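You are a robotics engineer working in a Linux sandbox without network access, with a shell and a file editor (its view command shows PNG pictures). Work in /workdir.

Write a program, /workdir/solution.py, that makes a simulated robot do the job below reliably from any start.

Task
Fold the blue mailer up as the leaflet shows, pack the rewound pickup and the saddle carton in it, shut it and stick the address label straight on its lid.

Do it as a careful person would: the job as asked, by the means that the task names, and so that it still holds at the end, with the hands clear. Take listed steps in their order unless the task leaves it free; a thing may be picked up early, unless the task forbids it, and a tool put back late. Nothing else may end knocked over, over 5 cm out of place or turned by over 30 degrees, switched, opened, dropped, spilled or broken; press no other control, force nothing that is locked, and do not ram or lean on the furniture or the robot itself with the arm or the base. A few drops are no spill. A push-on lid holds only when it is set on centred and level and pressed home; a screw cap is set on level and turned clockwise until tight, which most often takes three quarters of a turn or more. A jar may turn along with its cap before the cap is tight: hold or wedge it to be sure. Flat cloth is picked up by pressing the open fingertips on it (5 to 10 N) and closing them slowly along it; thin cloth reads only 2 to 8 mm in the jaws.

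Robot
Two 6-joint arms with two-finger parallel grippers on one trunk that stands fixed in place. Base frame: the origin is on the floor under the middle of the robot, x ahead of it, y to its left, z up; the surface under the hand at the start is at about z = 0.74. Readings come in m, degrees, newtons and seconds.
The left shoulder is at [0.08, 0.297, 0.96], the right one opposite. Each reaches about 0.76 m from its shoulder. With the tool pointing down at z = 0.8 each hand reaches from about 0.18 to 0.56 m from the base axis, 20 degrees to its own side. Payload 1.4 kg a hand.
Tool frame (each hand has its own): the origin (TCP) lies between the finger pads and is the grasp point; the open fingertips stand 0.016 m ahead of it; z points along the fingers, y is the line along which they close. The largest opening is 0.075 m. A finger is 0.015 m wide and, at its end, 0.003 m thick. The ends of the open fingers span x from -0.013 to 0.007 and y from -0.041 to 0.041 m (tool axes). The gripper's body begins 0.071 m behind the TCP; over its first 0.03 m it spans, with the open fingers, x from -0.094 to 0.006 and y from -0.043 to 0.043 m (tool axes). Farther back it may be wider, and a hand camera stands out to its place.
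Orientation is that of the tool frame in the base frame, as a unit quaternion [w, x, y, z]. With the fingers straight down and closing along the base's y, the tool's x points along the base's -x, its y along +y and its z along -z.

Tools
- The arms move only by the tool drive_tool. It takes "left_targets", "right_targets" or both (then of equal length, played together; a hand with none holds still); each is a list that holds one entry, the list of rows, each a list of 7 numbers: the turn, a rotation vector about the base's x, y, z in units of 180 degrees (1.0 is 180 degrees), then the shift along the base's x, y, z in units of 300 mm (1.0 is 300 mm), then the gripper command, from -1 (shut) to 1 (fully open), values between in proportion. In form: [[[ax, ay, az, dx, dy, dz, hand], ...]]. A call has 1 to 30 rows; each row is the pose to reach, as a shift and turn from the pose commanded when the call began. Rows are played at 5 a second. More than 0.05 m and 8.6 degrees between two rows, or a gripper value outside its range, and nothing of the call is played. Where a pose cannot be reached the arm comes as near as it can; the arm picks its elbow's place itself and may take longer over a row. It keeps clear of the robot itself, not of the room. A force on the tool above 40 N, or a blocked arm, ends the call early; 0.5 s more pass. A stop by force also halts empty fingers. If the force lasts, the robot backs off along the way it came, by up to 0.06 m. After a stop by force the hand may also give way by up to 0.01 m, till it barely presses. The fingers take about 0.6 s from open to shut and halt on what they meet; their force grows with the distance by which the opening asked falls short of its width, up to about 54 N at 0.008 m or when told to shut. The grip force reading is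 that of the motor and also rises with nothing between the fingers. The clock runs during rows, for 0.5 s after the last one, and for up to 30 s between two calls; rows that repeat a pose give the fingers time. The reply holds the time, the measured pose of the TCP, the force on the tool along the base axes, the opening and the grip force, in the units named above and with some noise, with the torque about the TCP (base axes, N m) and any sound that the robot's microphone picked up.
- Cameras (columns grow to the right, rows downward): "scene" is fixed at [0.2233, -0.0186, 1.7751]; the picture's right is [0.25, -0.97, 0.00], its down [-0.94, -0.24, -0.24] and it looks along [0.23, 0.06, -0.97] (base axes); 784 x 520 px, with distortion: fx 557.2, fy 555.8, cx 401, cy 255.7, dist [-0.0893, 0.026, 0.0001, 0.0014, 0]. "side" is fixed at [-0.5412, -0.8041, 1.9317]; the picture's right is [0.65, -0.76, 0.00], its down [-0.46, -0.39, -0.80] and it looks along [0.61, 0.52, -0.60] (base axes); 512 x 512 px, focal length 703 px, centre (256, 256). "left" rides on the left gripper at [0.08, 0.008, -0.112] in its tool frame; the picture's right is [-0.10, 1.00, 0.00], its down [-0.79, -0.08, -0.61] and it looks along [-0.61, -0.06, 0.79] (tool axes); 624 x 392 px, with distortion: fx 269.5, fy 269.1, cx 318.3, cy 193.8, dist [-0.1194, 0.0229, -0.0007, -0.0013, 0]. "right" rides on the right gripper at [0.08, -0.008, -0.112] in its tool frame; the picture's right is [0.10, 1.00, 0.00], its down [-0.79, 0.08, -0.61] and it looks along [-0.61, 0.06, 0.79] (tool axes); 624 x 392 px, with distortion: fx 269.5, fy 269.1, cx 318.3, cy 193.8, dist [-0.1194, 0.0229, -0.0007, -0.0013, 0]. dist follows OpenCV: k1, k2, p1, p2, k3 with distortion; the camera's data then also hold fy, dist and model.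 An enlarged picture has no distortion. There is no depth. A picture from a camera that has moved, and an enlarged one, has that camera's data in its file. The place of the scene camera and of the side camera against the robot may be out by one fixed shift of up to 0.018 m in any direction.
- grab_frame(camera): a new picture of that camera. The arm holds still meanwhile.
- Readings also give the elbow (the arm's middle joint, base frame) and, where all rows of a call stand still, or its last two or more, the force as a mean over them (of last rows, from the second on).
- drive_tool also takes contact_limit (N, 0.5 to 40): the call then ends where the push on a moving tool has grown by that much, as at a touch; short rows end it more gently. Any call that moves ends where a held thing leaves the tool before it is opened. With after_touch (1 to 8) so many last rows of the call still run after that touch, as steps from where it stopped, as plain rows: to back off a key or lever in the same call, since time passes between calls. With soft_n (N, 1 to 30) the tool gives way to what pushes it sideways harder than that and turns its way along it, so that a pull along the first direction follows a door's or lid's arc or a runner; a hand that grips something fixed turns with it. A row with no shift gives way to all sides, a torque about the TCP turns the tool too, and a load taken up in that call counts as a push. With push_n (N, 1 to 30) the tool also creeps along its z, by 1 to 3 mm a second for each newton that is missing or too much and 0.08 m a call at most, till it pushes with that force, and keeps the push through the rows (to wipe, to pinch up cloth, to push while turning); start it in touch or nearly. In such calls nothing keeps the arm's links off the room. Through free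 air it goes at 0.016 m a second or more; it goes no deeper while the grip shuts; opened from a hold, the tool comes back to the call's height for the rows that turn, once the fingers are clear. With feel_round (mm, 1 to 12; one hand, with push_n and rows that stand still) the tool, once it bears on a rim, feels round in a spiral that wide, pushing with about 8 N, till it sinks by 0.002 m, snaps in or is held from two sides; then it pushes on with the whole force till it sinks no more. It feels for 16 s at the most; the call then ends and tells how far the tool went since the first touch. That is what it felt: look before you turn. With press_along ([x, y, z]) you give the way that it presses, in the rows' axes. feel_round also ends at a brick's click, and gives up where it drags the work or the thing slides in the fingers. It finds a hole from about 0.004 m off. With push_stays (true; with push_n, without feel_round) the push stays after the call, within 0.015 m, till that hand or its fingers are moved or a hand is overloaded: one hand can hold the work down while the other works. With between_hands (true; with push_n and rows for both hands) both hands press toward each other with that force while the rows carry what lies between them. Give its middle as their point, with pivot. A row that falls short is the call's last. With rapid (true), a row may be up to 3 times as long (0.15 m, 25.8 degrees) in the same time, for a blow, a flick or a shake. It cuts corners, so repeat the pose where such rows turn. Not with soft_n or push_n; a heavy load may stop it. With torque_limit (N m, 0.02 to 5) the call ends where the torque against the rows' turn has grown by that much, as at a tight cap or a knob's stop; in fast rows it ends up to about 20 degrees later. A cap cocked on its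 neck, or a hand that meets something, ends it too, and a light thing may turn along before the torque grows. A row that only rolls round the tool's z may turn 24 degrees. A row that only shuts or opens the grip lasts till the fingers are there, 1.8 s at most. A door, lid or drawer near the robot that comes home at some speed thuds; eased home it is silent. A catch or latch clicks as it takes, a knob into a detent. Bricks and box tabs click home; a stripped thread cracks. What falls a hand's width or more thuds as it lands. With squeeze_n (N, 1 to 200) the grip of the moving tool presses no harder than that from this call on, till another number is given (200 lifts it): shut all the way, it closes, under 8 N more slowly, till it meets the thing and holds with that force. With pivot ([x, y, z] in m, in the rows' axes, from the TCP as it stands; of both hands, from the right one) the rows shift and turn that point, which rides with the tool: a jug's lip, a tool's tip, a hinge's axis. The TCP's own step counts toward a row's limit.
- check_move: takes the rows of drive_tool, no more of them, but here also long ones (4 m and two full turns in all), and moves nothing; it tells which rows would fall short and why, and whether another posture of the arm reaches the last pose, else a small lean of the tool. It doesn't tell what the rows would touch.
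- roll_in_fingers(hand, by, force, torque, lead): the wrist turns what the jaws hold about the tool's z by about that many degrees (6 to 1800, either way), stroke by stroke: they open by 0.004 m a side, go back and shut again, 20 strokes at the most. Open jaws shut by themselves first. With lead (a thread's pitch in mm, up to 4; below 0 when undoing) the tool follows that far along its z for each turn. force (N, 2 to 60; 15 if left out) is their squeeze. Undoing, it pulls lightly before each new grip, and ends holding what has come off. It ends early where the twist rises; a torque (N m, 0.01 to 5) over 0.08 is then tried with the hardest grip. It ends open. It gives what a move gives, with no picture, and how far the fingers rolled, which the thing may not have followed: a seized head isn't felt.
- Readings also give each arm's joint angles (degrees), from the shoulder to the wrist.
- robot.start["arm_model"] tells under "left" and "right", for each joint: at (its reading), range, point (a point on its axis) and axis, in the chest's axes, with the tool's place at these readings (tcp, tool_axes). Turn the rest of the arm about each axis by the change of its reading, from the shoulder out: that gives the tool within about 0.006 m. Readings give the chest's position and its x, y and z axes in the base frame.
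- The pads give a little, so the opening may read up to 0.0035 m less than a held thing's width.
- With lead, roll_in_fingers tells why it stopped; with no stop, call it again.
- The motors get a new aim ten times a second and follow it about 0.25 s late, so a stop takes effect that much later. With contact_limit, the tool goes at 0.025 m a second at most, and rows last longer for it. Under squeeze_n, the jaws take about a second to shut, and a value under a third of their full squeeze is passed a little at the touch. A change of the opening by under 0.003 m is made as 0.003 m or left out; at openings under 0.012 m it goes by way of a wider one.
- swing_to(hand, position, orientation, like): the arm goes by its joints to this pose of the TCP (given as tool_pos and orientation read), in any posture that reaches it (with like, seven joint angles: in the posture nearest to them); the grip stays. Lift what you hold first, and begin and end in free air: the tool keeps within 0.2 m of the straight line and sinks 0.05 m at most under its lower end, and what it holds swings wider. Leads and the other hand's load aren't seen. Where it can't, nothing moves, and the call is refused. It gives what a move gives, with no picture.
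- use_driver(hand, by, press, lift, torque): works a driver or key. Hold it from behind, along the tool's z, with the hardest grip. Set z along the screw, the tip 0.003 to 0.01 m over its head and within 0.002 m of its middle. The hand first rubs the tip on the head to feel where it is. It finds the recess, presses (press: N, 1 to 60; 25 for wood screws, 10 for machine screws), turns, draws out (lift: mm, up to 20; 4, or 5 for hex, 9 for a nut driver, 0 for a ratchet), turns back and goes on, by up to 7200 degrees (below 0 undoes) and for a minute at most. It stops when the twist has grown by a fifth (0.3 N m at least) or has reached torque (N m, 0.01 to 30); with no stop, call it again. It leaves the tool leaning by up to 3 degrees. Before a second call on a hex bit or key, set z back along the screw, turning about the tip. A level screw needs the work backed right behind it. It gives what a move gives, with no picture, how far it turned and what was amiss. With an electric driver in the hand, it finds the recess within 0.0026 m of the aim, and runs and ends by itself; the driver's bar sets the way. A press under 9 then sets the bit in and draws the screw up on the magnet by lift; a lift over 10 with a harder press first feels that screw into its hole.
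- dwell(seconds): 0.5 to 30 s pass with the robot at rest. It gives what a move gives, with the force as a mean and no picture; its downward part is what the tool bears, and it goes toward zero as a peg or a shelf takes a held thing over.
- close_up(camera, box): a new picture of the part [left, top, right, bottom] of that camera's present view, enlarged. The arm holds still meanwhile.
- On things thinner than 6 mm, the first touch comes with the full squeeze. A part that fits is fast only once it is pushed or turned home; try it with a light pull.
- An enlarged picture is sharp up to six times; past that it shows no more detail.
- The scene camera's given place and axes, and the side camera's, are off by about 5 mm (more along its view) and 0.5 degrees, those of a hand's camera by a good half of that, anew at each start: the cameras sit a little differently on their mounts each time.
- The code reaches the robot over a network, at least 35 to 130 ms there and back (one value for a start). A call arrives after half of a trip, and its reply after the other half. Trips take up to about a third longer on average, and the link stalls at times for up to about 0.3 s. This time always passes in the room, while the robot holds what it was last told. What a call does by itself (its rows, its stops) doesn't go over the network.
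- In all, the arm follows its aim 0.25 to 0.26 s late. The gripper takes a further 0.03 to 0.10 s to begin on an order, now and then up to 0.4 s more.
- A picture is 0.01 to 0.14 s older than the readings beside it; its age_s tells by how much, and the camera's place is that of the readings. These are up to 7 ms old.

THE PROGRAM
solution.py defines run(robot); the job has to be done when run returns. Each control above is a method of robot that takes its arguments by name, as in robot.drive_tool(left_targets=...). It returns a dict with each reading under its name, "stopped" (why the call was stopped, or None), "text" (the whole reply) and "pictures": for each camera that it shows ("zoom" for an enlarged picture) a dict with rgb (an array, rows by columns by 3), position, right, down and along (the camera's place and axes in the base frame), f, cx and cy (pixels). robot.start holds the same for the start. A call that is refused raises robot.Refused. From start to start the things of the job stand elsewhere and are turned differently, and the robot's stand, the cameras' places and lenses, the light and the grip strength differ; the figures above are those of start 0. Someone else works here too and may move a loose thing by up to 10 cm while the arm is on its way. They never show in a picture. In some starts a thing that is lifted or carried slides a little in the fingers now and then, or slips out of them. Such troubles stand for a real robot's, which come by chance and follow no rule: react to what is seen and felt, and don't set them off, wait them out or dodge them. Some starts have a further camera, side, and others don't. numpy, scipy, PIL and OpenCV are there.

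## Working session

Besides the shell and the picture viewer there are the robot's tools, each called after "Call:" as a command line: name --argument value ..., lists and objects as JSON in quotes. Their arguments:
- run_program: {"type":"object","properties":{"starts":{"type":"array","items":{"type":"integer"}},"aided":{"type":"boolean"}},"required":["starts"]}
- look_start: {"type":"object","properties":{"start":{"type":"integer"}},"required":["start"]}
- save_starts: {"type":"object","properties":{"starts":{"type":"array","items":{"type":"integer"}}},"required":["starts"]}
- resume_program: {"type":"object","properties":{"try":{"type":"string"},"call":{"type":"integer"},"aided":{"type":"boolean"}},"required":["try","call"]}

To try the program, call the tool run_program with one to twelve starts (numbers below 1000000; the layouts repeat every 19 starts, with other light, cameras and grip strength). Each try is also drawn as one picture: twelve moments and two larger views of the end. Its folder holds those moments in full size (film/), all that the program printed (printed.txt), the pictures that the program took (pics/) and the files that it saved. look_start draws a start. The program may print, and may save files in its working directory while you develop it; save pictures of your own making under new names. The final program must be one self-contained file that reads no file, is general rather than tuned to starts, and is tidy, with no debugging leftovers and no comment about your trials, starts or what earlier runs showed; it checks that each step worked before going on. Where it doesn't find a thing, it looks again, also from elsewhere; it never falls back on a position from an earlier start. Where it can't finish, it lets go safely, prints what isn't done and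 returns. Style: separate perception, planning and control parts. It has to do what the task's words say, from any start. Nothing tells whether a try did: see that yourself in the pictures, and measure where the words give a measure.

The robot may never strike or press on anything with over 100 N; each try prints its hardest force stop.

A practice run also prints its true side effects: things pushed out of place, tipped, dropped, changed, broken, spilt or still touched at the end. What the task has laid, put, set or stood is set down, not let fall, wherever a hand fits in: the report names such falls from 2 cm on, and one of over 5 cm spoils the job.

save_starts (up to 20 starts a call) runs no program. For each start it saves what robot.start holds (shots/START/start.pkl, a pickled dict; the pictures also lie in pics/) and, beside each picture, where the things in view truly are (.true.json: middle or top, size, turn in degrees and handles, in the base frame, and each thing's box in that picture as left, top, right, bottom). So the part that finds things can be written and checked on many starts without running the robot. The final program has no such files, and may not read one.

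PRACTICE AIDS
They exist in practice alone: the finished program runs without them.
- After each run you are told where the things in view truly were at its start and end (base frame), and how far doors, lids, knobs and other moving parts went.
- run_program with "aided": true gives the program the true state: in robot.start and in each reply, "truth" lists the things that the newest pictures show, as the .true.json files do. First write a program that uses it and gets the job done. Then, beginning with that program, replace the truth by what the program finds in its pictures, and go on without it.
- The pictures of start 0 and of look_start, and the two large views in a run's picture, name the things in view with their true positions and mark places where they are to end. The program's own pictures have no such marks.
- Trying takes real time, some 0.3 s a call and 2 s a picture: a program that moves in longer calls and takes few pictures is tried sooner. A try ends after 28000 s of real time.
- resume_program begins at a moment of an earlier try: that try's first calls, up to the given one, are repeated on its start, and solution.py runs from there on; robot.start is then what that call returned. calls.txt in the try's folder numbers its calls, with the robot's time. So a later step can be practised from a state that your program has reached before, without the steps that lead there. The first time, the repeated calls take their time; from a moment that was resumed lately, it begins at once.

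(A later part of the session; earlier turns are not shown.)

```bash
cd /workdir && cat src/70_job.py
```

```text
# ======================================================================================
# The job: finding things, moving about, holding and shifting the mailer
# ======================================================================================

CALIBRATION_POSES = [(0, 0, 0, 0, 170), (25, 30, 80, -30, 110), (-20, -30, 70, 30, 120), (30, -25, -20, 0, 100),
                     (-15, 30, -70, 20, 120), (20, 0, -100, -20, 130), (-25, 0, 20, 40, 90), (35, 10, 110, 0, 90)]
LOOKOUTS = ((400, 250, 990), (400, 60, 990))
HAUNTS = {"leaflet": ((660, 0), 220, np.arange(-110, -69, 3)), "feeder": ((450, -330), 220, np.arange(-150, -29, 6))}


class Worker:
    """What all steps share: what is known of the things, and moves through free air."""

    def __init__(self, robot):
        self.rig = Rig(robot)
        self.room = Room()
        self.mailer = Mailer(pose(WORK_AREA))
        self.doubts = dict.fromkeys(PANELS, 1.0)
        self.fast = {}
        self.things = {}
        self.packed = {}
        self.pins = {}

    def note(self, name, frame):
        self.things[name], self.room.blocks[name] = frame, obstacle(name, frame)

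    def outlooks(self):
        """Pictures of the whole table: from above with the arms out of the way, then from each hand."""
        rig = self.rig
        for hand in HANDS:
            self.park(hand, FULL_OPENING)
        yield rig.look("scene")
        for hand in HANDS:
            for x, y, z in LOOKOUTS:
                self.go(hand, natural_pose(rig.arms[hand], (x, -SIDE[hand] * y, z), 20), FULL_OPENING)
                yield rig.look(hand)
                yield rig.look("scene")
            self.park(hand, FULL_OPENING)

    def find(self, name, *haunts):
        """Look for a thing in some regions (middle, reach, yaws), from one place after another."""
        for view in self.outlooks():
            for haunt in haunts:
                frame = find_figure(view, FIGURES[name], *haunt)
                if frame is not None:
                    return frame
        raise Trouble(f"the {name} is not to be seen")

    def survey(self):
        """Find the table's edges and the things on it."""
        self.room = Room(self.room.blocks, *table_edges(next(self.outlooks())))
        for name, haunt in HAUNTS.items():
            self.note(name, self.find(name, haunt))
        for name in ITEMS:
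            self.note(name, self.find(name, ((400, self.room.left_edge - 230), 240, np.arange(0, 180, 8))))

    def calibration_pose(self, hand, pitch, sideways, roll, x, height):
        """A pose from which a hand's camera sees the flat blank, as near to a given attitude as there is room for."""
        arm, s = self.rig.arms[hand], SIDE[hand]
        for share in np.arange(1, 0, -0.1):
            position = np.maximum(self.mailer.point(x, 30, height + 40 * (1 - share)), (340 - 40 * share, -np.inf, 0))
            tip = natural_pose(arm, position, share * pitch, share * sideways * s, share * roll * s)
            q, slack = arm.solve(tip)
            balls = arm.balls(q[None], FULL_OPENING)
            if slack > 4 and self.room.slack(balls, self.mailer)[0] > 12 and (balls[0, :, 2] - BALL_RADII).min() > TABLE + 60:
                return tip
        return None

    def calibrate(self):
        """Look at the flat blank from all round, to learn what the arms' readings and the cameras' data are off by."""
        rig, calibration = self.rig, self.rig.calibration

        def sight(view, reach):
            found = read_blank(view, self.mailer.point(0, 0), reach, yaw_of(self.mailer.frame) + np.arange(-8, 9, 2))
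            calibration.sightings += [(view, found[1])] if found else []
            return found

        self.mailer = Mailer(self.find("blank", ((330, 0), 240, np.arange(-150, -29, 3))))
        for hand in HANDS:
            self.park(hand, FULL_OPENING)
        self.mailer = Mailer((sight(rig.look("scene", self.mailer.point(0, 60), 260), 21) or [self.mailer.frame])[0])
        for hand in HANDS:
            for tip in (self.calibration_pose(hand, *wish) for wish in CALIBRATION_POSES):
                if tip is not None:
                    self.go(hand, tip, FULL_OPENING)
                    view = rig.look(hand)
                    calibration.fingertips[hand] += [(view, *found) for found in open_fingertips(view)]
                    sight(view, 45)
            self.park(hand, FULL_OPENING)
        if min(sum(view.hand == hand for view, _ in calibration.sightings) for hand in HANDS) < 4:
            raise Setback("the blank was not seen often enough")
        self.mailer = Mailer(calibration.solve(self.mailer.frame))

    def fit(self, view, mailer):
        """Take the mailer as a picture has it; gives whether it was made out near a guess."""
        solid = np.concatenate([view.arms] + [spheres_in(name, mailer.frame @ berth) for name, berth in self.packed.items()])
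        doubts = {name: max(doubt, 2 + 3 * (mailer.angles[name] > 8)) for name, doubt in self.doubts.items()}
        fast = self.fast | ({} if mailer.angles["base"] else {"base": 0})
        guess = mailer.moved(flat_pose(*mailer.frame[:2, 3], yaw_of(mailer.frame), TABLE)).folded(fast)
        sight = see_mailer(view, guess, solid, doubts | dict.fromkeys(fast, 1e-6))
        if sight.good:
            self.mailer = sight.levelled(self.rig.tip(view.hand)[:3, 3] if view.hand else mailer.point(0, 0)).folded(fast)
            self.doubts = sight.doubts
        return sight.good

    def observe(self, camera):
        rig = self.rig
        return self.fit(rig.look(camera) if camera in HANDS else rig.look(camera, self.mailer.point(0, 20, 40), 230), self.mailer)

    def check(self, hand, shift=np.inf):
        """Make sure that the mailer is as it is believed to be, by a hand's camera or else from above."""
        was = self.mailer.frame
        if not self.observe(hand) and not self.observe("scene"):
            raise Setback("the mailer is not as expected")
        if np.linalg.norm((self.mailer.frame - was)[:2, 3]) + 1.5 * np.linalg.norm(turn_between(was, self.mailer.frame)) > shift:
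            raise Setback("the mailer has moved")

    def locate(self):
        """Find the mailer wherever it is, with its loose creases more and more in doubt."""
        for looks, view in enumerate(self.outlooks()):
            self.doubts = {name: max(doubt, min(5 + 5 * looks, 12)) for name, doubt in self.doubts.items()}
            frame = search_figure(view, card_figure(self.mailer), self.mailer.point(0, 0), 180, yaw_of(self.mailer.frame) + np.arange(-60, 61, 4))[0]
            view = view if view.hand else self.rig.look("scene", apply(frame, (0, 20, 40)), 230)
            if self.fit(view, self.mailer) or self.fit(view, self.mailer.moved(frame)):
                return
        raise Trouble("the mailer cannot be made out")

    def go(self, hand, goal, opening):
        rig = self.rig
        for _ in range(3):
            self.come_free(hand)
            rig.settle(hand)
            start = rig.tip(hand), rig.grip[hand]
            if rig.follow(hand, plan_route(rig.arms[hand], self.room, self.mailer, start, (goal, opening), rig.claims(OTHER[hand]))):
                return
        raise Setback(f"the {hand} arm does not get through")

    def draw_back(self, hand, distances, enough):
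        """Move a hand back or up by the least of some distances that gives it enough room, or else the most room."""
        rig, arm = self.rig, self.rig.arms[hand]
        tip = rig.tip(hand)
        poses = np.array([pose(away * unit(up * Z - tip[:3, 2])) @ tip for away in distances for up in (1, 0, 4)])
        q, reach = arm.solve(poses)
        slack = np.where(reach > 2, self.room.slack(arm.balls(q, rig.grip[hand]), self.mailer, others=rig.claims(OTHER[hand])), -99)
        if slack.max() > -1:
            rig.follow(hand, [Stop(poses[np.argmax(np.minimum(slack, enough))], self.mailer, rig.grip[hand], speed=70)])

    def come_free(self, hand):
        """Draw the fingers back if they may be touching the card."""
        if self.room.slack(self.rig.balls(hand), self.mailer)[0] < -1:
            self.draw_back(hand, (20, 40, 60), 4)

    def let_go(self):
        """Take both hands off the mailer and up, without trusting what is believed of it."""
        for hand in HANDS:
            self.unpin(hand)
            if self.rig.tip(hand)[2, 3] < self.mailer.top() + 40:
                self.draw_back(hand, (130, 100, 70, 40), 0)

    def park(self, hand, opening=0.0):
        self.unpin(hand)
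        goal = natural_pose(self.rig.arms[hand], (300, -SIDE[hand] * 430, 1000), 14)
        if np.linalg.norm((goal - self.rig.tip(hand))[:3, 3]) > 30:
            self.go(hand, goal, opening)

    def unpin(self, hand):
        if hand in self.pins:
            self.rig.follow(hand, self.pins.pop(hand)[1:])


class Handler(Worker):
    """Carries out the ways of doing a step, with the other hand holding the mailer."""

    def make_room(self, hand, stops):
        """Take the other hand away if it is near these stops."""
        if OTHER[hand] not in self.pins and gaps(swept(self.rig.arms[hand], stops[::2]), self.rig.claims(OTHER[hand])).min() < 35:
            self.park(OTHER[hand])

    def pinning(self, hand):
        """The spheres of the other arm if it holds the card down."""
        return self.rig.claims(OTHER[hand]) if OTHER[hand] in self.pins else None

    def still_helps(self, way, stops):
        """Whether the other hand presses the card down well enough for a way's stops where it is."""
        rig, hand = self.rig, OTHER[way.hand]
        old, arm = self.pins.get(hand, [None])[0], rig.arms[way.hand]
        return (old and any(np.linalg.norm(old.mailer.point(x, y) - old.pose[:3, 3]) < 12 for x, y, _ in way.spots)
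                and all(self.room.slack(rig.balls(hand), stop.mailer, old.touch)[0] > -3 for stop in stops[::2])
                and plan_stroke(arm, self.room, stops) + 1 > plan_stroke(arm, self.room, stops, rig.claims(hand)))

    def help_with(self, way):
        """Have the other hand hold the mailer as a way needs it, or go out of the way."""
        hand, stops = OTHER[way.hand], sum(way.strokes(self.mailer), [])
        if not way.spots and not way.holds:
            self.park(hand)
        elif not self.still_helps(way, in_place(stops)):
            help_ = best_help(self.rig.arms, self.room, way, stops)[1]
            if help_ is None:
                raise Setback("no way to hold the mailer")
            for either in HANDS:
                self.unpin(either)
            self.pin(hand, help_) if way.spots else self.hold(help_)

    def pin(self, hand, pin):
        self.approach(hand, [Stop(pose(15 * Z) @ pin.pose, self.mailer)])
        pin = pin.at(self.mailer.frame)
        self.rig.follow(hand, [Stop(pin.pose, self.mailer, 0, -Z, speed=30), pin])
        self.pins[hand] = [pin, Stop(pin.pose, self.mailer, speed=40), Stop(pose(15 * Z) @ pin.pose, self.mailer)]

    def hold(self, way):
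        """Have a hand do a way's strokes but for leaving the card."""
        self.approach(way.hand, sum(self.choose([way])[1], []))
        take, there, back = self.choose([way])[1]
        self.take_up(way.hand, take)
        self.play(way.hand, there, hold=3)
        self.pins[way.hand] = (take + there)[-1:] + back

    def choose(self, ways, others=None):
        """The best of some ways and its strokes."""
        cost, way, strokes = best_way(self.rig.arms, self.room, self.mailer, ways, others)
        if way is None:
            raise Setback("no way to reach the card")
        return way, strokes

    def way_for(self, *steps):
        """The way to do the first of some steps, after sliding the mailer to a better place if need be."""
        for attempt in range(5):
            cost, way, _ = best_way(self.rig.arms, self.room, self.mailer, steps[0](self.mailer), helped=True)
            if cost < 7 + 2 * attempt or attempt == 4:
                break
            goal = place_for(self.rig.arms, self.room, self.mailer, steps)
            slide = None if goal is None or np.allclose(goal, self.mailer.frame) else self.carrying(holding_ways(self.mailer), goal)
            if slide is None:
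                break
            self.perform(slide)
        if way is None:
            raise Setback("no place for the mailer where the card can be reached")
        return way

    def carrying(self, ways, goal):
        """The best of some grips, with the mailer slid to a place or as near to it as one grip allows."""
        for share in (1, 0.75, 0.5, 0.3) if goal is not None else ():
            part_way = blend(self.mailer.frame, goal, share)
            way = best_way(self.rig.arms, self.room, self.mailer, [carried(way, part_way) for way in ways])[1]
            if way:
                return way
        return None

    def approach(self, hand, stops):
        """Bring a hand to the first of some stops and look at the mailer from there."""
        self.unpin(hand)
        self.make_room(hand, stops)
        self.go(hand, stops[0].pose, stops[0].opening)
        self.check(hand, 24)

    def take_up(self, hand, stops):
        """Play the stops that take up the card; if they end in a grip, make sure that it is between the fingers."""
        was = self.mailer
        self.play(hand, stops, hold=4)
        if stops[-1].opening == 0 < stops[0].opening and self.rig.opening(hand) < 1:
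            self.play(hand, stops[::-1])
            self.expect(was)
            raise Setback("the fingers missed the card")

    def play(self, hand, stops, hold=1):
        if stops:
            self.rig.follow(hand, stops, hold)
            self.expect(stops[-1].mailer)

    def push(self, hand, stops):
        self.rig.push(hand, stops)
        self.expect(stops[-1].mailer)

    def expect(self, mailer):
        self.doubts |= {name: 12.0 for name in PANELS if abs(mailer.angles[name] - self.mailer.angles[name]) > 4}
        self.mailer = mailer

    def perform(self, way, seconds=0, finish=None):
        """Take up the card, bend it, hold it so for a while or finish it off, and leave it."""
        hand, other = way.hand, OTHER[way.hand]
        if way.lifts and self.mailer.rise(way.lifts) < 6:
            self.perform(self.choose(pry_ways(self.mailer, way.lifts))[0])
            if self.mailer.rise(way.lifts) < 4:
                raise Setback(f"the {way.lifts} did not come off the table")
        slides = not np.allclose(way.strokes(self.mailer)[-1][-1].mailer.frame, self.mailer.frame)
        self.unpin(hand)
        self.help_with(way)
        self.approach(hand, sum(self.choose([way], None if slides else self.pinning(hand))[1], []))
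        take, there, back = self.choose([way], None if slides else self.pinning(hand))[1]
        self.take_up(hand, take)
        if slides:
            self.park(other)
        self.push(hand, there) if way.pushes else self.play(hand, there)
        if seconds:
            self.rig.wait(seconds)
        if finish:
            finish(hand, there[-1])
        self.play(hand, back)
        self.check(hand)

    def achieve(self, aim, done, step, tries=4):
        """Do a step until its aim is reached; after a setback, take stock first."""
        for _ in range(tries):
            if done():
                return
            try:
                step()
            except Setback as setback:
                print(f"Trying again to {aim}: {setback}.")
                self.let_go()
                self.locate()
        if not done():
            raise Trouble(f"could not {aim}")


# ======================================================================================
# The job: folding, packing and labelling
# ======================================================================================

class Packer(Handler):
    """Picks up the things that are to be packed and sets them down."""

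    def spot(self, name, camera, reach=30, yaws=np.arange(-24, 25, 8)):
        """Look for a thing round where it was, and take it as this camera has it; gives whether it was seen."""
        was = self.things[name]
        frame = find_figure(self.rig.look(camera), FIGURES[name], was[:3, 3], reach, yaw_of(was) + yaws)
        if frame is not None:
            self.note(name, frame)
        return frame is not None

    def search(self, name):
        """Find a thing that is not where it was."""
        self.note(name, self.find(name, *((self.things[name][:3, 3], reach, np.arange(0, 180, 8)) for reach in (130, 400))))
        self.stow(name)

    def stow(self, name):
        """Count a thing as packed if it lies within the box's walls."""
        berth = inverse(self.mailer.frame) @ self.things[name]
        if self.fast and (np.abs(apply(berth, box_corners(SIZES[name]))[:, :2]) < (HALF_WIDTH + 4, HALF_DEPTH + 8)).all():
            self.packed[name] = berth
            del self.room.blocks[name]

    def picks(self, name):
        """The ways in which a thing can be picked up where it lies, once the mailer is out of the way."""
        elsewhere = self.mailer.moved(pose((2000, 0, TABLE)))
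        return [way for way in pick_ways(name, self.things[name]) if best_way(self.rig.arms, self.room, elsewhere, [way])[1]]

    def holds(self, hand, name):
        return abs(self.rig.opening(hand) + 1 - SIZES[name][1]) < 3.5

    def fetch(self, way):
        """Grip a thing where the hand's camera sees it and lift it; gives its pose in the hand."""
        hand, (name, was, pitch, roll, _) = way.hand, way.details
        above = way.strokes(self.mailer)[0][0]
        self.park(OTHER[hand])
        self.unpin(hand)
        self.go(hand, above.pose, above.opening)
        if self.spot(name, hand) and np.linalg.norm((self.things[name] - was)[:3, 3]) < 15:
            take, lift, _ = pick_stroke(self.mailer, name, self.things[name], pitch, roll)
            self.play(hand, take, hold=4)
            self.play(hand, lift)
            if self.holds(hand, name):
                return inverse(take[-1].pose) @ self.things[name]
            self.play(hand, take[::-1])
        self.search(name)
        raise Setback(f"the {name} was not where it had been")

    def transfer(self, way):
        """Take a thing to its place."""
        hand, arm, name = way.hand, self.rig.arms[way.hand], way.details[0]
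        in_hand, (_, (_, *there), back) = self.fetch(way), way.strokes(self.mailer)
        del self.room.blocks[name]
        arm.load = apply(in_hand, box_corners(np.maximum(np.subtract(SIZES[name], 18), 0), (0, 0, 12))[::2])
        self.go(hand, there[0].pose, there[0].opening)
        arm.load = NO_LOAD
        if not back[0].apart and self.observe(hand):
            there, back = ([stop.at(self.mailer.frame) for stop in stops] for stops in (there, back))
        self.play(hand, there)
        arrived = self.holds(hand, name)
        self.play(hand, back[:1], hold=3)
        self.play(hand, back[1:])
        placed = back[0].pose @ in_hand
        self.note(name, flat_pose(*placed[:2, 3], yaw_of(placed), TABLE))
        if not arrived:
            self.search(name)
            raise Setback(f"the {name} slipped out of the fingers")
        self.stow(name)

    def better_places(self, name):
        """Places to set a thing aside, if it lies where the work will be."""
        now = max(FAR_ENOUGH - distance_from_work(self.mailer, self.things[name]), 0) / 12
        return [place for place in parking_places(self.rig.arms["left"], self.room, self.mailer, name) if place[1] < now - 2.5]

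    def clear_table(self):
        for name in sorted(ITEMS, key=lambda name: distance_from_work(self.mailer, self.things[name])):
            self.achieve(f"set the {name} aside", lambda: not self.better_places(name),
                         lambda: self.transfer(self.choose(transfer_ways(self.picks(name), self.better_places(name)[:40:2]))[0]))

    def pack(self):
        def step(name):
            picks = self.picks(name)
            return lambda mailer: transfer_ways(picks, berths(mailer, name))

        for name in ITEMS:
            self.achieve(f"pack the {name}", lambda: name in self.packed,
                         lambda: self.transfer(self.way_for(*(step(name) for name in ITEMS if name not in self.packed))), 5)


class Job(Packer):
    """The steps of the leaflet."""

    def get_ready(self):
        self.survey()
        self.achieve("calibrate", lambda: self.rig.arms["left"].zero_error.any(), self.calibrate, 3)
        self.survey()

    def fold(self, name, least, steps, seconds, tries=3):
        """Bend a crease, in the first of some steps' ways, until it rests at an angle."""
        self.achieve(f"fold the {name}", lambda: self.mailer.angles[name] > least, lambda: self.perform(self.way_for(*steps), seconds), tries)

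    def raise_walls(self):
        self.fold("back", 32, (raise_ways, lay_ways), 8, 5)
        self.achieve("raise the front wall", lambda: self.mailer.angles["front"] > 28 and self.mailer.angles["base"] < 10, self.lay_down, 5)
        self.fold("front", 72, (front_ways, overfold_ways), 15)
        self.fold("back", 70, (overfold_ways,), 15)

    def lay_down(self):
        if self.mailer.angles["base"] < 10:
            self.perform(self.way_for(tip_ways))
        ways = lay_ways(self.mailer)
        goal = place_for(self.rig.arms, self.room, ways[0].strokes(self.mailer)[-1][-1].mailer, [front_ways, overfold_ways])
        self.perform(self.carrying(ways, goal) or self.choose(ways)[0])

    def fold_ears(self):
        for side, wall in itertools.product(HANDS, ("back", "front")):
            self.fold(f"{side} {wall} ear", 72, (functools.partial(ear_ways, wall=wall, side=side),), 4)

    def roll_sides(self):
        for side in HANDS:
            self.achieve(f"latch the {side} wall", lambda: f"{side} inner" in self.fast, functools.partial(self.roll_side, side))
        self.fast |= {"front": 89.5, "back": 91}

    def roll_side(self, side):
        steps = [functools.partial(ways, side=side) for ways in (stand_ways, roll_ways)]
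        if self.mailer.angles[f"{side} outer"] < 25:
            self.perform(self.way_for(*steps), 4)
        self.perform(self.way_for(steps[1]), finish=functools.partial(self.latch, side))

    def latch(self, side, hand, pinch):
        """Pinch a rolled wall so that its tab lies over the slot; then lightly, and slide down it to drag the tab in."""
        def at(down, opening, force=0.0):
            return Stop(pose(-down * Z) @ pinch.pose, self.mailer, opening, -force * Z, speed=30)

        rig, clicks = self.rig, self.rig.clicks
        for squeeze in (11, 9, 14):
            rig.follow(hand, [at(0, 0)], 5)
            rig.follow(hand, [at(0, 15)], 3)
            rig.follow(hand, [at(0, 0)], 8, squeeze_n=squeeze)
            for force in LATCH_FORCES:
                rig.follow(hand, [at(force / 2.5, 0, force)], 2)
                if rig.clicks > clicks or pinch.pose[2, 3] - rig.tip(hand)[2, 3] > 10:
                    break
            rig.follow(hand, [at(14, 0), at(14, 15), at(0, 15)], squeeze_n=200)
            if rig.clicks > clicks:
                self.fast |= dict.fromkeys(side_parts(side), 90)
                return

    def fold_flaps(self):
        self.fold("tuck", 50, (tuck_ways,), 4)
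        for side in HANDS:
            self.fold(f"{side} wing", 80, (functools.partial(wing_ways, side=side),), 4)

    def is_shut(self):
        return self.mailer.angles["lid"] > 85

    def shut_lid(self):
        def step():
            if self.mailer.angles["lid"] < 66:
                peels = self.peels()
                self.perform(self.way_for(shut_ways, lambda mailer: stick_ways(mailer, peels)), 3)
            self.perform(self.choose(press_ways(self.mailer, [(0, -30, 0)]))[0])

        self.achieve("shut the lid", self.is_shut, step)
        self.fast |= {name: 90 for name in ("left wing", "right wing")}

    def peels(self):
        """The ways in which the label can be peeled off the feeder."""
        ways = peel_ways(self.things["feeder"] @ pose(LABEL_ON_FEEDER))
        return [way for way in ways if best_way(self.rig.arms, self.room, self.mailer, [way])[1]]

    def peel(self, grip):
        def strokes():
            return peel_stroke(self.mailer, self.things["feeder"] @ pose(LABEL_ON_FEEDER), grip)

        self.park("left")
        self.go("right", strokes()[0][0].pose, strokes()[0][0].opening)
        if not self.spot("feeder", "right", 15, np.arange(-6, 7, 3)):
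            self.note("feeder", self.find("feeder", HAUNTS["feeder"]))
            raise Setback("the label was not where it had been")
        take, there, back = strokes()
        self.play("right", take, hold=4)
        self.play("right", there + back)

    def label_amiss(self, expected):
        """How the label is off a pose in the mailer's frame, seen from above; None if it is not near there."""
        view, by_hand = self.rig.look("scene", self.mailer.point(0, 0, 60), 130), self.mailer
        self.fit(view, by_hand)
        box, self.mailer = self.mailer.frame, by_hand.folded(self.mailer.angles)
        found = find_figure(view, label_figure(expected), box[:3, 3], 30, yaw_of(box) + np.arange(-20, 21, 4))
        return None if found is None else flat_pose(*(inverse(box) @ found)[:2, 3], yaw_of(inverse(box) @ found), 0)

    def stick_label(self):
        peels = self.peels()
        way = self.way_for(lambda mailer: stick_ways(mailer, peels))
        self.peel(*way.details)
        self.approach("right", way.strokes(self.mailer)[0])
        amiss = self.label_amiss(hanging_label(*way.details, 30))
        if amiss is None:
            raise Setback("the label did not come along")
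        take, there, back = self.choose([Way("right", 0, stick_stroke, *way.details, amiss)])[1]
        self.play("right", take + there)
        self.pins["right"] = there[-1:] + back
        self.pin("left", best_help(self.rig.arms, self.room, way, there[-1:] + back)[1])
        self.unpin("right")
        self.labelled = True

    def label(self):
        self.labelled = False
        self.achieve("stick the label on", lambda: self.labelled, self.stick_label)
        rows = [(LABEL_ON_LID[0], y, opening) for opening in (0, 38) for y in np.linspace(35, -33, 6)]
        self.perform(self.choose(press_ways(self.mailer, rows))[0])

    def finish(self):
        """With the hands clear, see that the lid stays shut and that the label is on it."""
        for _ in range(3):
            self.let_go()
            self.locate()
            if self.is_shut():
                break
            self.shut_lid()
        amiss = self.label_amiss(pose(LABEL_ON_LID))
        if not self.is_shut() or amiss is None or abs(yaw_of(amiss)) > 6:
            raise Trouble("the lid does not stay shut" if not self.is_shut() else "the label is not straight on the lid")


def run(robot):
    job = Job(robot)
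    steps = {"find the things": job.get_ready, "clear the table": job.clear_table, "raise the front and back walls": job.raise_walls,
             "fold the ears in": job.fold_ears, "roll the side walls over": job.roll_sides, "pack": job.pack,
             "fold the tuck and the wings": job.fold_flaps, "shut the lid": job.shut_lid, "stick the label on": job.label,
             "check the parcel": job.finish}
    try:
        for name, step in list(steps.items()):
            step()
            del steps[name]
        print("The mailer is packed, shut and labelled.")
    except (Trouble, robot.Refused) as trouble:
        print(f"Stopped: {trouble}. Not done: {'; '.join(steps)}.")
        job.let_go()
```

```bash
cd /workdir && cat src/50_planning.py src/57_places.py
```

```text
# ======================================================================================
# Planning: clearances, the hand's attitude along a stroke, routes through free air
# ======================================================================================

CLEAR = np.minimum(2 + 0.08 * BALL_BACK, 11)
CLEAR_IN_TOUCH = np.where(BALL_BACK < 10, -99, np.minimum(0.07 * BALL_BACK - 2, 6))
CLEAR_OF_ROBOT = 14.0
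AMPLE, LEAST = 25.0, -6.0
FIRM = 6.0


class Stop:
    """A station of a stroke: the poses that may serve, and what the hand does and meets there."""

    def __init__(self, poses, mailer, opening=0.0, force=(0, 0, 0), touch=(), ignore=(), cost=0.0, speed=50.0, toward=None):
        self.poses = np.reshape(poses, (-1, 4, 4))
        self.cost = cost + np.zeros(len(self.poses))
        self.mailer, self.touch, self.ignore = mailer, touch, ignore
        self.opening, self.force, self.speed = opening, np.array(force, float), speed
        self.pose, self.apart, self.toward, self.peak = self.poses[0], False, toward, None

    def at(self, frame):
        """The same stop with the mailer lying elsewhere; one that is apart from the mailer stays where it is."""
        shift, moved = np.eye(4) if self.apart else frame @ inverse(self.mailer.frame), copy.copy(self)
        moved.poses, moved.pose, moved.force = shift @ self.poses, shift @ self.pose, shift[:3, :3] @ self.force
        moved.mailer = self.mailer.moved(frame)
        return moved


class Room:
    """What the arms have to keep clear of, besides the mailer and each other."""

    def __init__(self, blocks=(), near_edge=0.0, left_edge=np.inf):
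        self.blocks, self.near_edge, self.left_edge = dict(blocks), near_edge, left_edge

    def without(self, names):
        return Room({name: block for name, block in self.blocks.items() if name not in names}, self.near_edge, self.left_edge)

    def slack(self, balls, mailer, touch=(), ignore=(), others=None):
        """For each posture, how much more room its spheres have than they need (AMPLE at most)."""
        points = balls.reshape(-1, 3)
        radii, clear, in_touch = (np.tile(a, len(balls)) for a in (BALL_RADII, CLEAR, CLEAR_IN_TOUCH))
        lowest = points[:, 2] - radii - clear
        slack = np.minimum(points[:, 2] - radii - mailer.frame[2, 3] - (in_touch if "table" in touch else clear), AMPLE)

        def limit(top, distances, needed):
            low = np.flatnonzero(lowest < top + AMPLE)
            slack[low] = np.minimum(slack[low], distances(points[low], radii[low]) - radii[low] - needed[low])

        limit(PLATFORM.top, lambda at, _: PLATFORM.distances(at), np.maximum(clear, CLEAR_OF_ROBOT))
        for name, block in self.blocks.items():
            if name not in ignore:
                limit(block.top, lambda at, _: block.distances(at), in_touch if name in touch else clear)
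        for touched, needed in ((True, in_touch), (False, clear)):
            names = [name for name in PANELS if (name in touch) == touched and name not in ignore]
            limit(mailer.top(), lambda at, r: mailer.distances(at, names, r + AMPLE + 11), needed)
        slack = slack.reshape(len(balls), -1).min(1)
        if others is not None:
            free = np.flatnonzero(slack > LEAST)
            slack[free] = np.minimum(slack[free], gaps(balls[free], others) - CLEAR_OF_ROBOT)
        return slack


def gaps(balls, others):
    """The least distance between each posture's spheres and those of the other arm's postures."""
    coarse = (BALL_BACK > 30) | (np.arange(len(BALL_BACK)) % 6 == 0)
    mine, radii = balls[:, coarse] - others[0, 0], BALL_RADII[coarse]
    least = np.full(len(balls), np.inf)
    for other in others[:, coarse] - others[0, 0]:
        low, high = (other - radii[:, None]).min(0), (other + radii[:, None]).max(0)
        near = (np.maximum(low - mine, mine - high).max(-1) < radii + CLEAR_OF_ROBOT + AMPLE)
        points = mine[near]
        squares = (points ** 2).sum(1) + (other ** 2).sum(1)[:, None] - 2 * other @ points.T
        distances = np.full(near.shape, np.inf, np.float32)
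        distances[near] = (np.sqrt(np.maximum(squares, 0)) - radii[:, None]).min(0, initial=np.inf)
        least = np.minimum(least, (distances - radii).min(1))
    return least


def rate(arm, room, stop, chosen, others):
    """What speaks against some of a stop's poses: nearness to joint limits and obstacles.

    For a firm push the motors aim well beyond the pose, and the robot refuses aims that would meet itself."""
    q, joint_slack = arm.solve(stop.poses[chosen])
    cost = np.where(joint_slack < 3, np.inf, np.maximum(16 - joint_slack, 0) ** 2 / 50)
    open_ = np.flatnonzero(np.isfinite(cost))
    if len(open_):
        slack = room.slack(arm.balls(q[open_], stop.opening), stop.mailer, stop.touch, stop.ignore, others)
        force = stop.force if stop.peak is None else stop.peak
        if np.linalg.norm(force) > FIRM and (slack > LEAST).any():
            balls = arm.balls(arm.aim(q[open_[slack > LEAST]], force), stop.opening)
            apart = (PLATFORM.distances(balls.reshape(-1, 3)).reshape(len(balls), -1) - BALL_RADII).min(1)
            apart = apart if others is None else np.minimum(apart, gaps(balls, others) + 5)
            slack[slack > LEAST] = np.minimum(slack[slack > LEAST], apart - CLEAR_OF_ROBOT)
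        cost[open_] += np.where(slack <= LEAST, np.inf, np.maximum(10 - slack, 0) ** 2 / 60 + np.maximum(-slack, 0) * 2)
    return cost


def plan_stroke(arm, room, stops, others=None):
    """Choose a pose at each stop so that the hand keeps clear and turns little; gives the cost, in which the worst stop counts more."""
    trail, total, before = [], None, None
    for stop in stops:
        axes = stop.poses[:, :3, :3].reshape(-1, 9).astype(np.float32)
        if before is None:
            best, came = np.zeros(len(axes)), np.zeros(len(axes), int)
        else:
            squares = np.maximum(3 - axes @ before.T, 0) * 3283
            through = np.where((squares < 33 ** 2) | (squares.size == 1), squares / 500 + np.sqrt(squares) / 40, np.inf) + total
            best, came = through.min(1), through.argmin(1)
        chosen = np.flatnonzero(np.isfinite(best + stop.cost))
        tightness = rate(arm, room, stop, chosen, others)
        cost = best[chosen] + stop.cost[chosen] + tightness
        keep = np.argsort(cost)[:min(np.isfinite(cost).sum(), 700)]
        if not len(keep):
            return np.inf
        chosen, total = chosen[keep], cost[keep].astype(np.float32)
        trail.append((chosen, came[chosen], tightness[keep]))
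        before = axes[chosen]
    place, worst = 0, 0
    for stop, (chosen, came, tightness) in zip(stops[::-1], trail[::-1]):
        stop.pose, worst, place = stop.poses[chosen[place]], max(worst, tightness[place]), came[place]
    return float(total[0] / len(stops) + worst / 4)


def plan_route(arm, room, mailer, start, goal, others):
    """A way through free air between two (pose, opening) pairs, as stops; slow where it is narrow."""
    def state(tip, opening):
        return np.r_[arm.solve(tip)[0], opening]

    def slack(states):
        return room.slack(arm.balls(states[:, :6], states[:, 6]), mailer, others=others)

    def places(states):
        return arm.forward(states[:, :6])[:, :3, 3]

    def needed(states):
        from_ends = np.linalg.norm(places(states)[:, None] - places(ends), axis=-1)
        return np.minimum((np.minimum(end_slack, 6) - 1.5 + 0.15 * from_ends).min(1), margin)

    def leg(a, b):
        states = a + (b - a) * np.linspace(0, 1, int(np.linalg.norm((b - a) * weights) / 7) + 2)[:, None]
        room_left = slack(states)
        short = needed(states) - room_left
        return states, room_left, states[short.argmax()] if short.max() > 0 else None

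    def waypoints(count):
        tips = []
        for tip, _ in (start, goal):
            ways = (-tip[:3, 2], Z, unit(Z - tip[:3, 2]), unit(Z + arm.mirror * Y), unit(Z - X), unit(0.2 * Z + arm.mirror * Y))
            tips += [pose(away * way) @ tip for away in (20, 50, 100, 170) for way in ways]
            for away in np.geomspace(12, 220, count):
                tips.append(pose(away * unit(random.normal(0, 1, 3) + 0.6 * Z)) @ tip @ small_motion([0, 0, 0, *random.normal(0, away / 14, 3)]))
        spots = random.uniform((250, 60, 880), (480, 400, 1060), (60, 3)) * (1, arm.mirror, 1)
        openings = [start[1]] * (len(tips) // 2) + [goal[1]] * (len(tips) // 2 + len(spots))
        q, joint_slack = arm.solve(np.array(tips + [natural_pose(arm, spot, *random.normal(0, (20, 20, 50))) for spot in spots]))
        states = np.c_[q, openings]
        return np.concatenate([ends, states[(joint_slack > 6) & (slack(states) > needed(states))]])

    def search(nodes, power):
        """Try the shortest way through some nodes; drop its blocked legs, shun others that pass near them, and try again."""
        squares, legs = (((nodes[:, None] - nodes) * weights) ** 2).sum(-1) + 1e-6, {}
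        lengths = squares ** (power / 2) + 25
        for _ in range(150 * power):
            before, way = dijkstra(lengths, indices=1, return_predecessors=True)[1], [0]
            if before[0] < 0:
                break
            while way[-1] != 1:
                way.append(before[way[-1]])
            pairs = list(zip(way, way[1:]))
            legs |= {pair: leg(*nodes[list(pair)]) for pair in pairs if pair not in legs}
            blocked = [pair for pair in pairs if legs[pair][2] is not None]
            if not blocked:
                return nodes[way], [legs[pair][:2] for pair in pairs]
            for pair in blocked:
                off = (((nodes - legs[pair][2]) * weights) ** 2).sum(1)
                toward = off[:, None] - off + squares
                share = np.clip(toward / squares / 2, 0, 1)
                lengths *= 1 + 0.6 * (off[:, None] + share * (share * squares - toward) < 30 ** 2)
                lengths[pair] = lengths[pair[::-1]] = 0
        return None

    weights = np.array([380, 380, 330, 240, 190, 110, 0.6])
    ends = np.array([state(*start), state(*goal)])
    end_slack, random = slack(ends), np.random.default_rng(0)
    for count, power, margin in ((0, 1, 6), (60, 2, 6), (0, 1, 2), (80, 2, 2), (250, 2, -1)):
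        found = search(waypoints(count), power)
        if found:
            break
    else:
        raise Setback(f"no free way for the {arm.name} arm")
    stops = []
    for states, room_left in search(np.concatenate([ends, found[0][1:-1]]), 1)[1]:
        speeds = np.clip(50 + 9 * np.array([room_left[max(i - 5, 0):i + 6].min() for i in range(len(states))]), 45, 260)
        stops += [Stop(tip, mailer, opening, speed=speed) for tip, opening, speed in zip(arm.forward(states[:, :6]), states[:, 6], speeds)][1:]
    for stop in stops[-2:]:
        stop.speed = min(stop.speed, 60)
    return stops


def natural_pose(arm, position, pitch=0.0, sideways=0.0, roll=0.0):
    """Fingers down in the arm's own plane, then pitched outward, swung sideways and rolled."""
    heading = np.degrees(np.arctan2(*(np.asarray(position)[:2] - arm.root[:2])[::-1]))
    return pose(position, turn(Z, heading) @ turn(Y, -pitch) @ turn(X, sideways) @ turn(Z, roll) @ DOWN)


# ======================================================================================
# Planning: which way to do a step, and where the mailer has to lie for it
# ======================================================================================

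FAR_ENOUGH = 330.0


class Way:
    """One way to do a step: the hand, what speaks against it, and how its strokes follow from the mailer.

    The strokes are three lists of stops: to take up the card, to bend it, and to leave it. Meanwhile the other hand presses
    the card down at one of the spots, or takes one of the holds. A way that lifts a panel needs it a little off the table."""

    def __init__(self, hand, cost, maker, *details, spots=(), holds=(), lifts=None, pushes=False):
        self.hand, self.cost, self.maker, self.details = hand, cost, maker, details
        self.spots, self.holds, self.lifts, self.pushes = spots, holds, lifts, pushes

    def strokes(self, mailer):
        return self.maker(mailer, *self.details)


def best_way(arms, room, mailer, ways, others=None, helped=False):
    """The cheapest way that works, alone or with the other hand's help: (cost, way, its strokes with their poses chosen)."""
    rated = []
    for way in sorted(ways, key=lambda way: way.cost):
        if way.cost < min([np.inf] + [entry[0] for entry in rated]) + 3 * helped:
            strokes = way.strokes(mailer)
            rated.append((way.cost + plan_stroke(arms[way.hand], room, sum(strokes, []), others), way, strokes))
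    best = (np.inf, None, None)
    for cost, way, strokes in sorted(rated, key=lambda entry: entry[0])[:6]:
        if cost < best[0] - 1.5 * helped:
            cost += best_help(arms, room, way, sum(strokes, []))[0] if helped else 0
            best = (cost, way, strokes) if cost < best[0] else best
    return best


def swept(arm, stops):
    """The arm's spheres at some stops, also where it aims at those with a firm push."""
    postures = [(arm.solve(stop.pose)[0], stop) for stop in stops]
    postures += [(arm.aim(q, stop.force), stop) for q, stop in postures if np.linalg.norm(stop.force) > FIRM]
    return arm.balls(np.array([q for q, _ in postures]), np.array([stop.opening for _, stop in postures]))


def in_place(stops):
    """Those of a way's stops that the other hand helps with: of a way that slides the mailer, just taking hold."""
    if np.allclose(stops[0].mailer.frame, stops[-1].mailer.frame):
        return stops
    return stops[:1 + [stop.opening for stop in stops].index(0)]


def best_help(arms, room, way, stops):
    """What the other hand does best during a way's stops, a pinning stop or a way to hold, and what that adds to their cost."""
    stops = in_place(stops)
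    arm, other, mailer = arms[way.hand], arms[OTHER[way.hand]], stops[0].mailer
    free, path, states = plan_stroke(arm, room, stops), swept(arm, stops), [stop.mailer for stop in stops[2::2]]
    best = (np.inf if way.spots or way.holds else 0, None)

    def weigh(help_, cost, held):
        return (cost + plan_stroke(arm, room, stops, swept(other, [held])) - free if cost < best[0] else np.inf), help_

    for aside in (0, 15, 28, 40) if way.spots else ():
        pin = pin_stop(mailer, way.spots, SIDE[other.name] * aside)
        if best[0] > aside / 20:
            best = min(best, weigh(pin, plan_pin(other, room, pin, states, None if aside else path) + aside ** 2 / 1200, pin), key=lambda entry: entry[0])
    for hold in way.holds:
        if best[0] > hold.cost:
            take, there, back = hold.strokes(mailer)
            best = min(best, weigh(hold, hold.cost + plan_stroke(other, room, take + there + back), (take + there)[-1]), key=lambda entry: entry[0])
    return best


HAND_OUTLINE = np.array([(x, y, -104) for x in (-81, -7) for y in (-30, 30)] + [(87, 0, -138), (-44, 0, -140), (-44, 0, -181)])
CARD_MARKS = [(name, point) for name, point, _, _ in outline_marks(14)]


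def card_points(mailer):
    """Points along the edges of all panels, in the mailer's own frame."""
    frames = mailer.moved(np.eye(4)).panel_frames()
    return np.array([apply(frames[name], point) for name, point in CARD_MARKS])


def clear_places(room, mailer):
    """Poses on the table to which the mailer can slide without touching anything, its own first."""
    places = np.array([flat_pose(x, y, yaw, TABLE) for x in range(260, 441, 20) for y in range(-180, 181, 20)
                       for yaw in range(-130, -49, 10)])
    needed = np.array([(x, y, 0, 1) for x in (-135, 135) for y in (-100, 100)]).T
    corners = places @ needed
    places = places[(corners[:, 0].min(1) > room.near_edge - 25) & (corners[:, 1].max(1) < room.left_edge - 10)]
    points = card_points(mailer)
    blocks = [*room.blocks.values(), PLATFORM]

    def gap(frames):
        moved = (points @ np.swapaxes(frames[:, :3, :3], 1, 2) + frames[:, None, :3, 3]).reshape(-1, 3).astype(np.float32)
        return np.array([block.distances(moved).reshape(len(frames), -1).min(1) for block in blocks]).T

    now = gap(mailer.frame[None])
    for share in (1, 0.75, 0.5, 0.25):
        if len(places):
            least = 14 if share == 1 else np.minimum(now, 10) - 1
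            places = places[(gap(np.array([blend(mailer.frame, place, share) for place in places])) > least).all(1)]
    return np.concatenate([mailer.frame[None], places])


def joint_costs(arm, stops, places):
    """For each place of the mailer, a first guess at a stroke's cost from the joints' limits and the platform."""
    costs, shifts = np.zeros(len(places)), places @ inverse(stops[0].mailer.frame)
    stops = [stop for stop in stops if not stop.apart]
    for stop in stops[:1] + stops[:0:-3]:
        left = np.flatnonzero(np.isfinite(costs))
        poses = shifts[left, None] @ stop.poses[np.argsort(stop.cost)[:60]]
        outline = (poses[..., None, :3, 3] + HAND_OUTLINE @ np.swapaxes(poses[..., :3, :3], -1, -2)).reshape(-1, 3)
        clear = PLATFORM.distances(outline).reshape(*poses.shape[:2], len(HAND_OUTLINE)).min(-1) > 26
        slack = np.where(clear, arm.solve(poses)[1], 0).max(1)
        costs[left] = np.maximum(costs[left], np.where(slack < 5, np.inf, np.maximum(20 - slack, 0) ** 2 / 100))
    return costs


def find_place(arms, room, mailer, needs):
    """Where to slide the mailer so that each need is met by one of its (way, stops): (cost, pose, ways)."""
    places = clear_places(room, mailer)
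    apart = np.linalg.norm(places[:, None, :2, 3] - places[:, :2, 3], axis=-1) + 150 * np.linalg.norm(places[:, None, :2, 0] - places[:, :2, 0], axis=-1)
    travel = apart[0] / 200 + 0.5 * (apart[0] > 0)
    guesses = [np.array([way.cost + joint_costs(arms[way.hand], stops, places) for way, stops in need]) for need in needs]
    best, found = (np.inf, None, None), 0
    for _ in range(150):
        totals = travel + sum(guess.min(0) for guess in guesses)
        k = totals.argmin()
        if totals[k] >= best[0] or found > 5:
            break
        cost, ways = travel[k], []
        for need, guess in zip(needs, guesses):
            i = guess[:, k].argmin()
            way, stops = need[i]
            ways.append(way)
            stops = [stop.at(places[k]) for stop in stops]
            cost += way.cost + plan_stroke(arms[way.hand], room, stops)
            cost += best_help(arms, room, way, stops)[0] / 2 if cost < best[0] else 0
            if not np.isfinite(cost):
                guess[i] += 0.1 + 0.5 * (apart[k] < 45)
                guess[:, apart[k] < 45] += 0.05
                guess[i, k] = np.inf
                break
        else:
            best, found, travel[k] = min(best, (cost, places[k], ways), key=lambda x: x[0]), found + 1, np.inf
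    return best


def carried(way, goal):
    """A way of gripping the card, with the mailer slid to another place before it is let go."""
    def strokes(mailer):
        take, there, back = way.strokes(mailer)
        return take, there + carry((take + there)[-1], goal), [stop.at(goal) for stop in back]
    return Way(way.hand, way.cost, strokes, spots=way.spots, lifts=way.lifts)


def place_for(arms, room, mailer, steps):
    """Where the mailer lies best for the first of some steps, and for as many of the next as may be."""
    needs, state = [], mailer
    for step in steps:
        needs.append([(way, sum(way.strokes(state), [])) for way in step(state)])
        state = needs[-1][0][1][-1].mailer
    found = [find_place(arms, room, mailer, needs[:count]) for count in range(1, len(needs) + 1)]
    return min(enumerate(found), key=lambda entry: entry[1][0] - 4.5 * entry[0])[1][1]


def distance_from_work(mailer, frame):
    """How far a thing lies from where the blank is now, and from where it and the hands will be."""
    at = frame[:3, 3]
    return min(2.2 * mailer.distances(at[None])[0] + 100, *(np.linalg.norm((at - middle)[:2]) for middle in (mailer.point(0, 0), (350, 0, 0))))


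def parking_places(arm, room, mailer, name):
    """Free places on the table for a thing within an arm's reach, as (pose, cost), the farthest from the work first."""
    outline = box_corners(np.add(SIZES[name], (0, 24, 0)) * (1, 1, 0), (0, 0, 8))
    outline = np.concatenate([outline * (share, 1, 1) for share in (1, 0.5, 0)])
    places = []
    for x, y, yaw in itertools.product(range(220, 601, 20), room.left_edge - np.arange(40, 170, 15), (0, 45, 90, 135)):
        frame = flat_pose(x, y, yaw, TABLE)
        points = apply(frame, outline)
        on_table = points[:, 1].max() < room.left_edge - 8 and points[:, 0].min() > room.near_edge + 15
        in_reach = arm.solve(natural_pose(arm, frame[:3, 3], 12))[1] > 9
        if on_table and in_reach and all(thing.distances(points).min() > 18 for thing in (mailer, *room.without([name]).blocks.values())):
            places.append((frame, max(FAR_ENOUGH - distance_from_work(mailer, frame), 0) / 12 + abs(x - 480) / 150))
    return sorted(places, key=lambda place: place[1])
```

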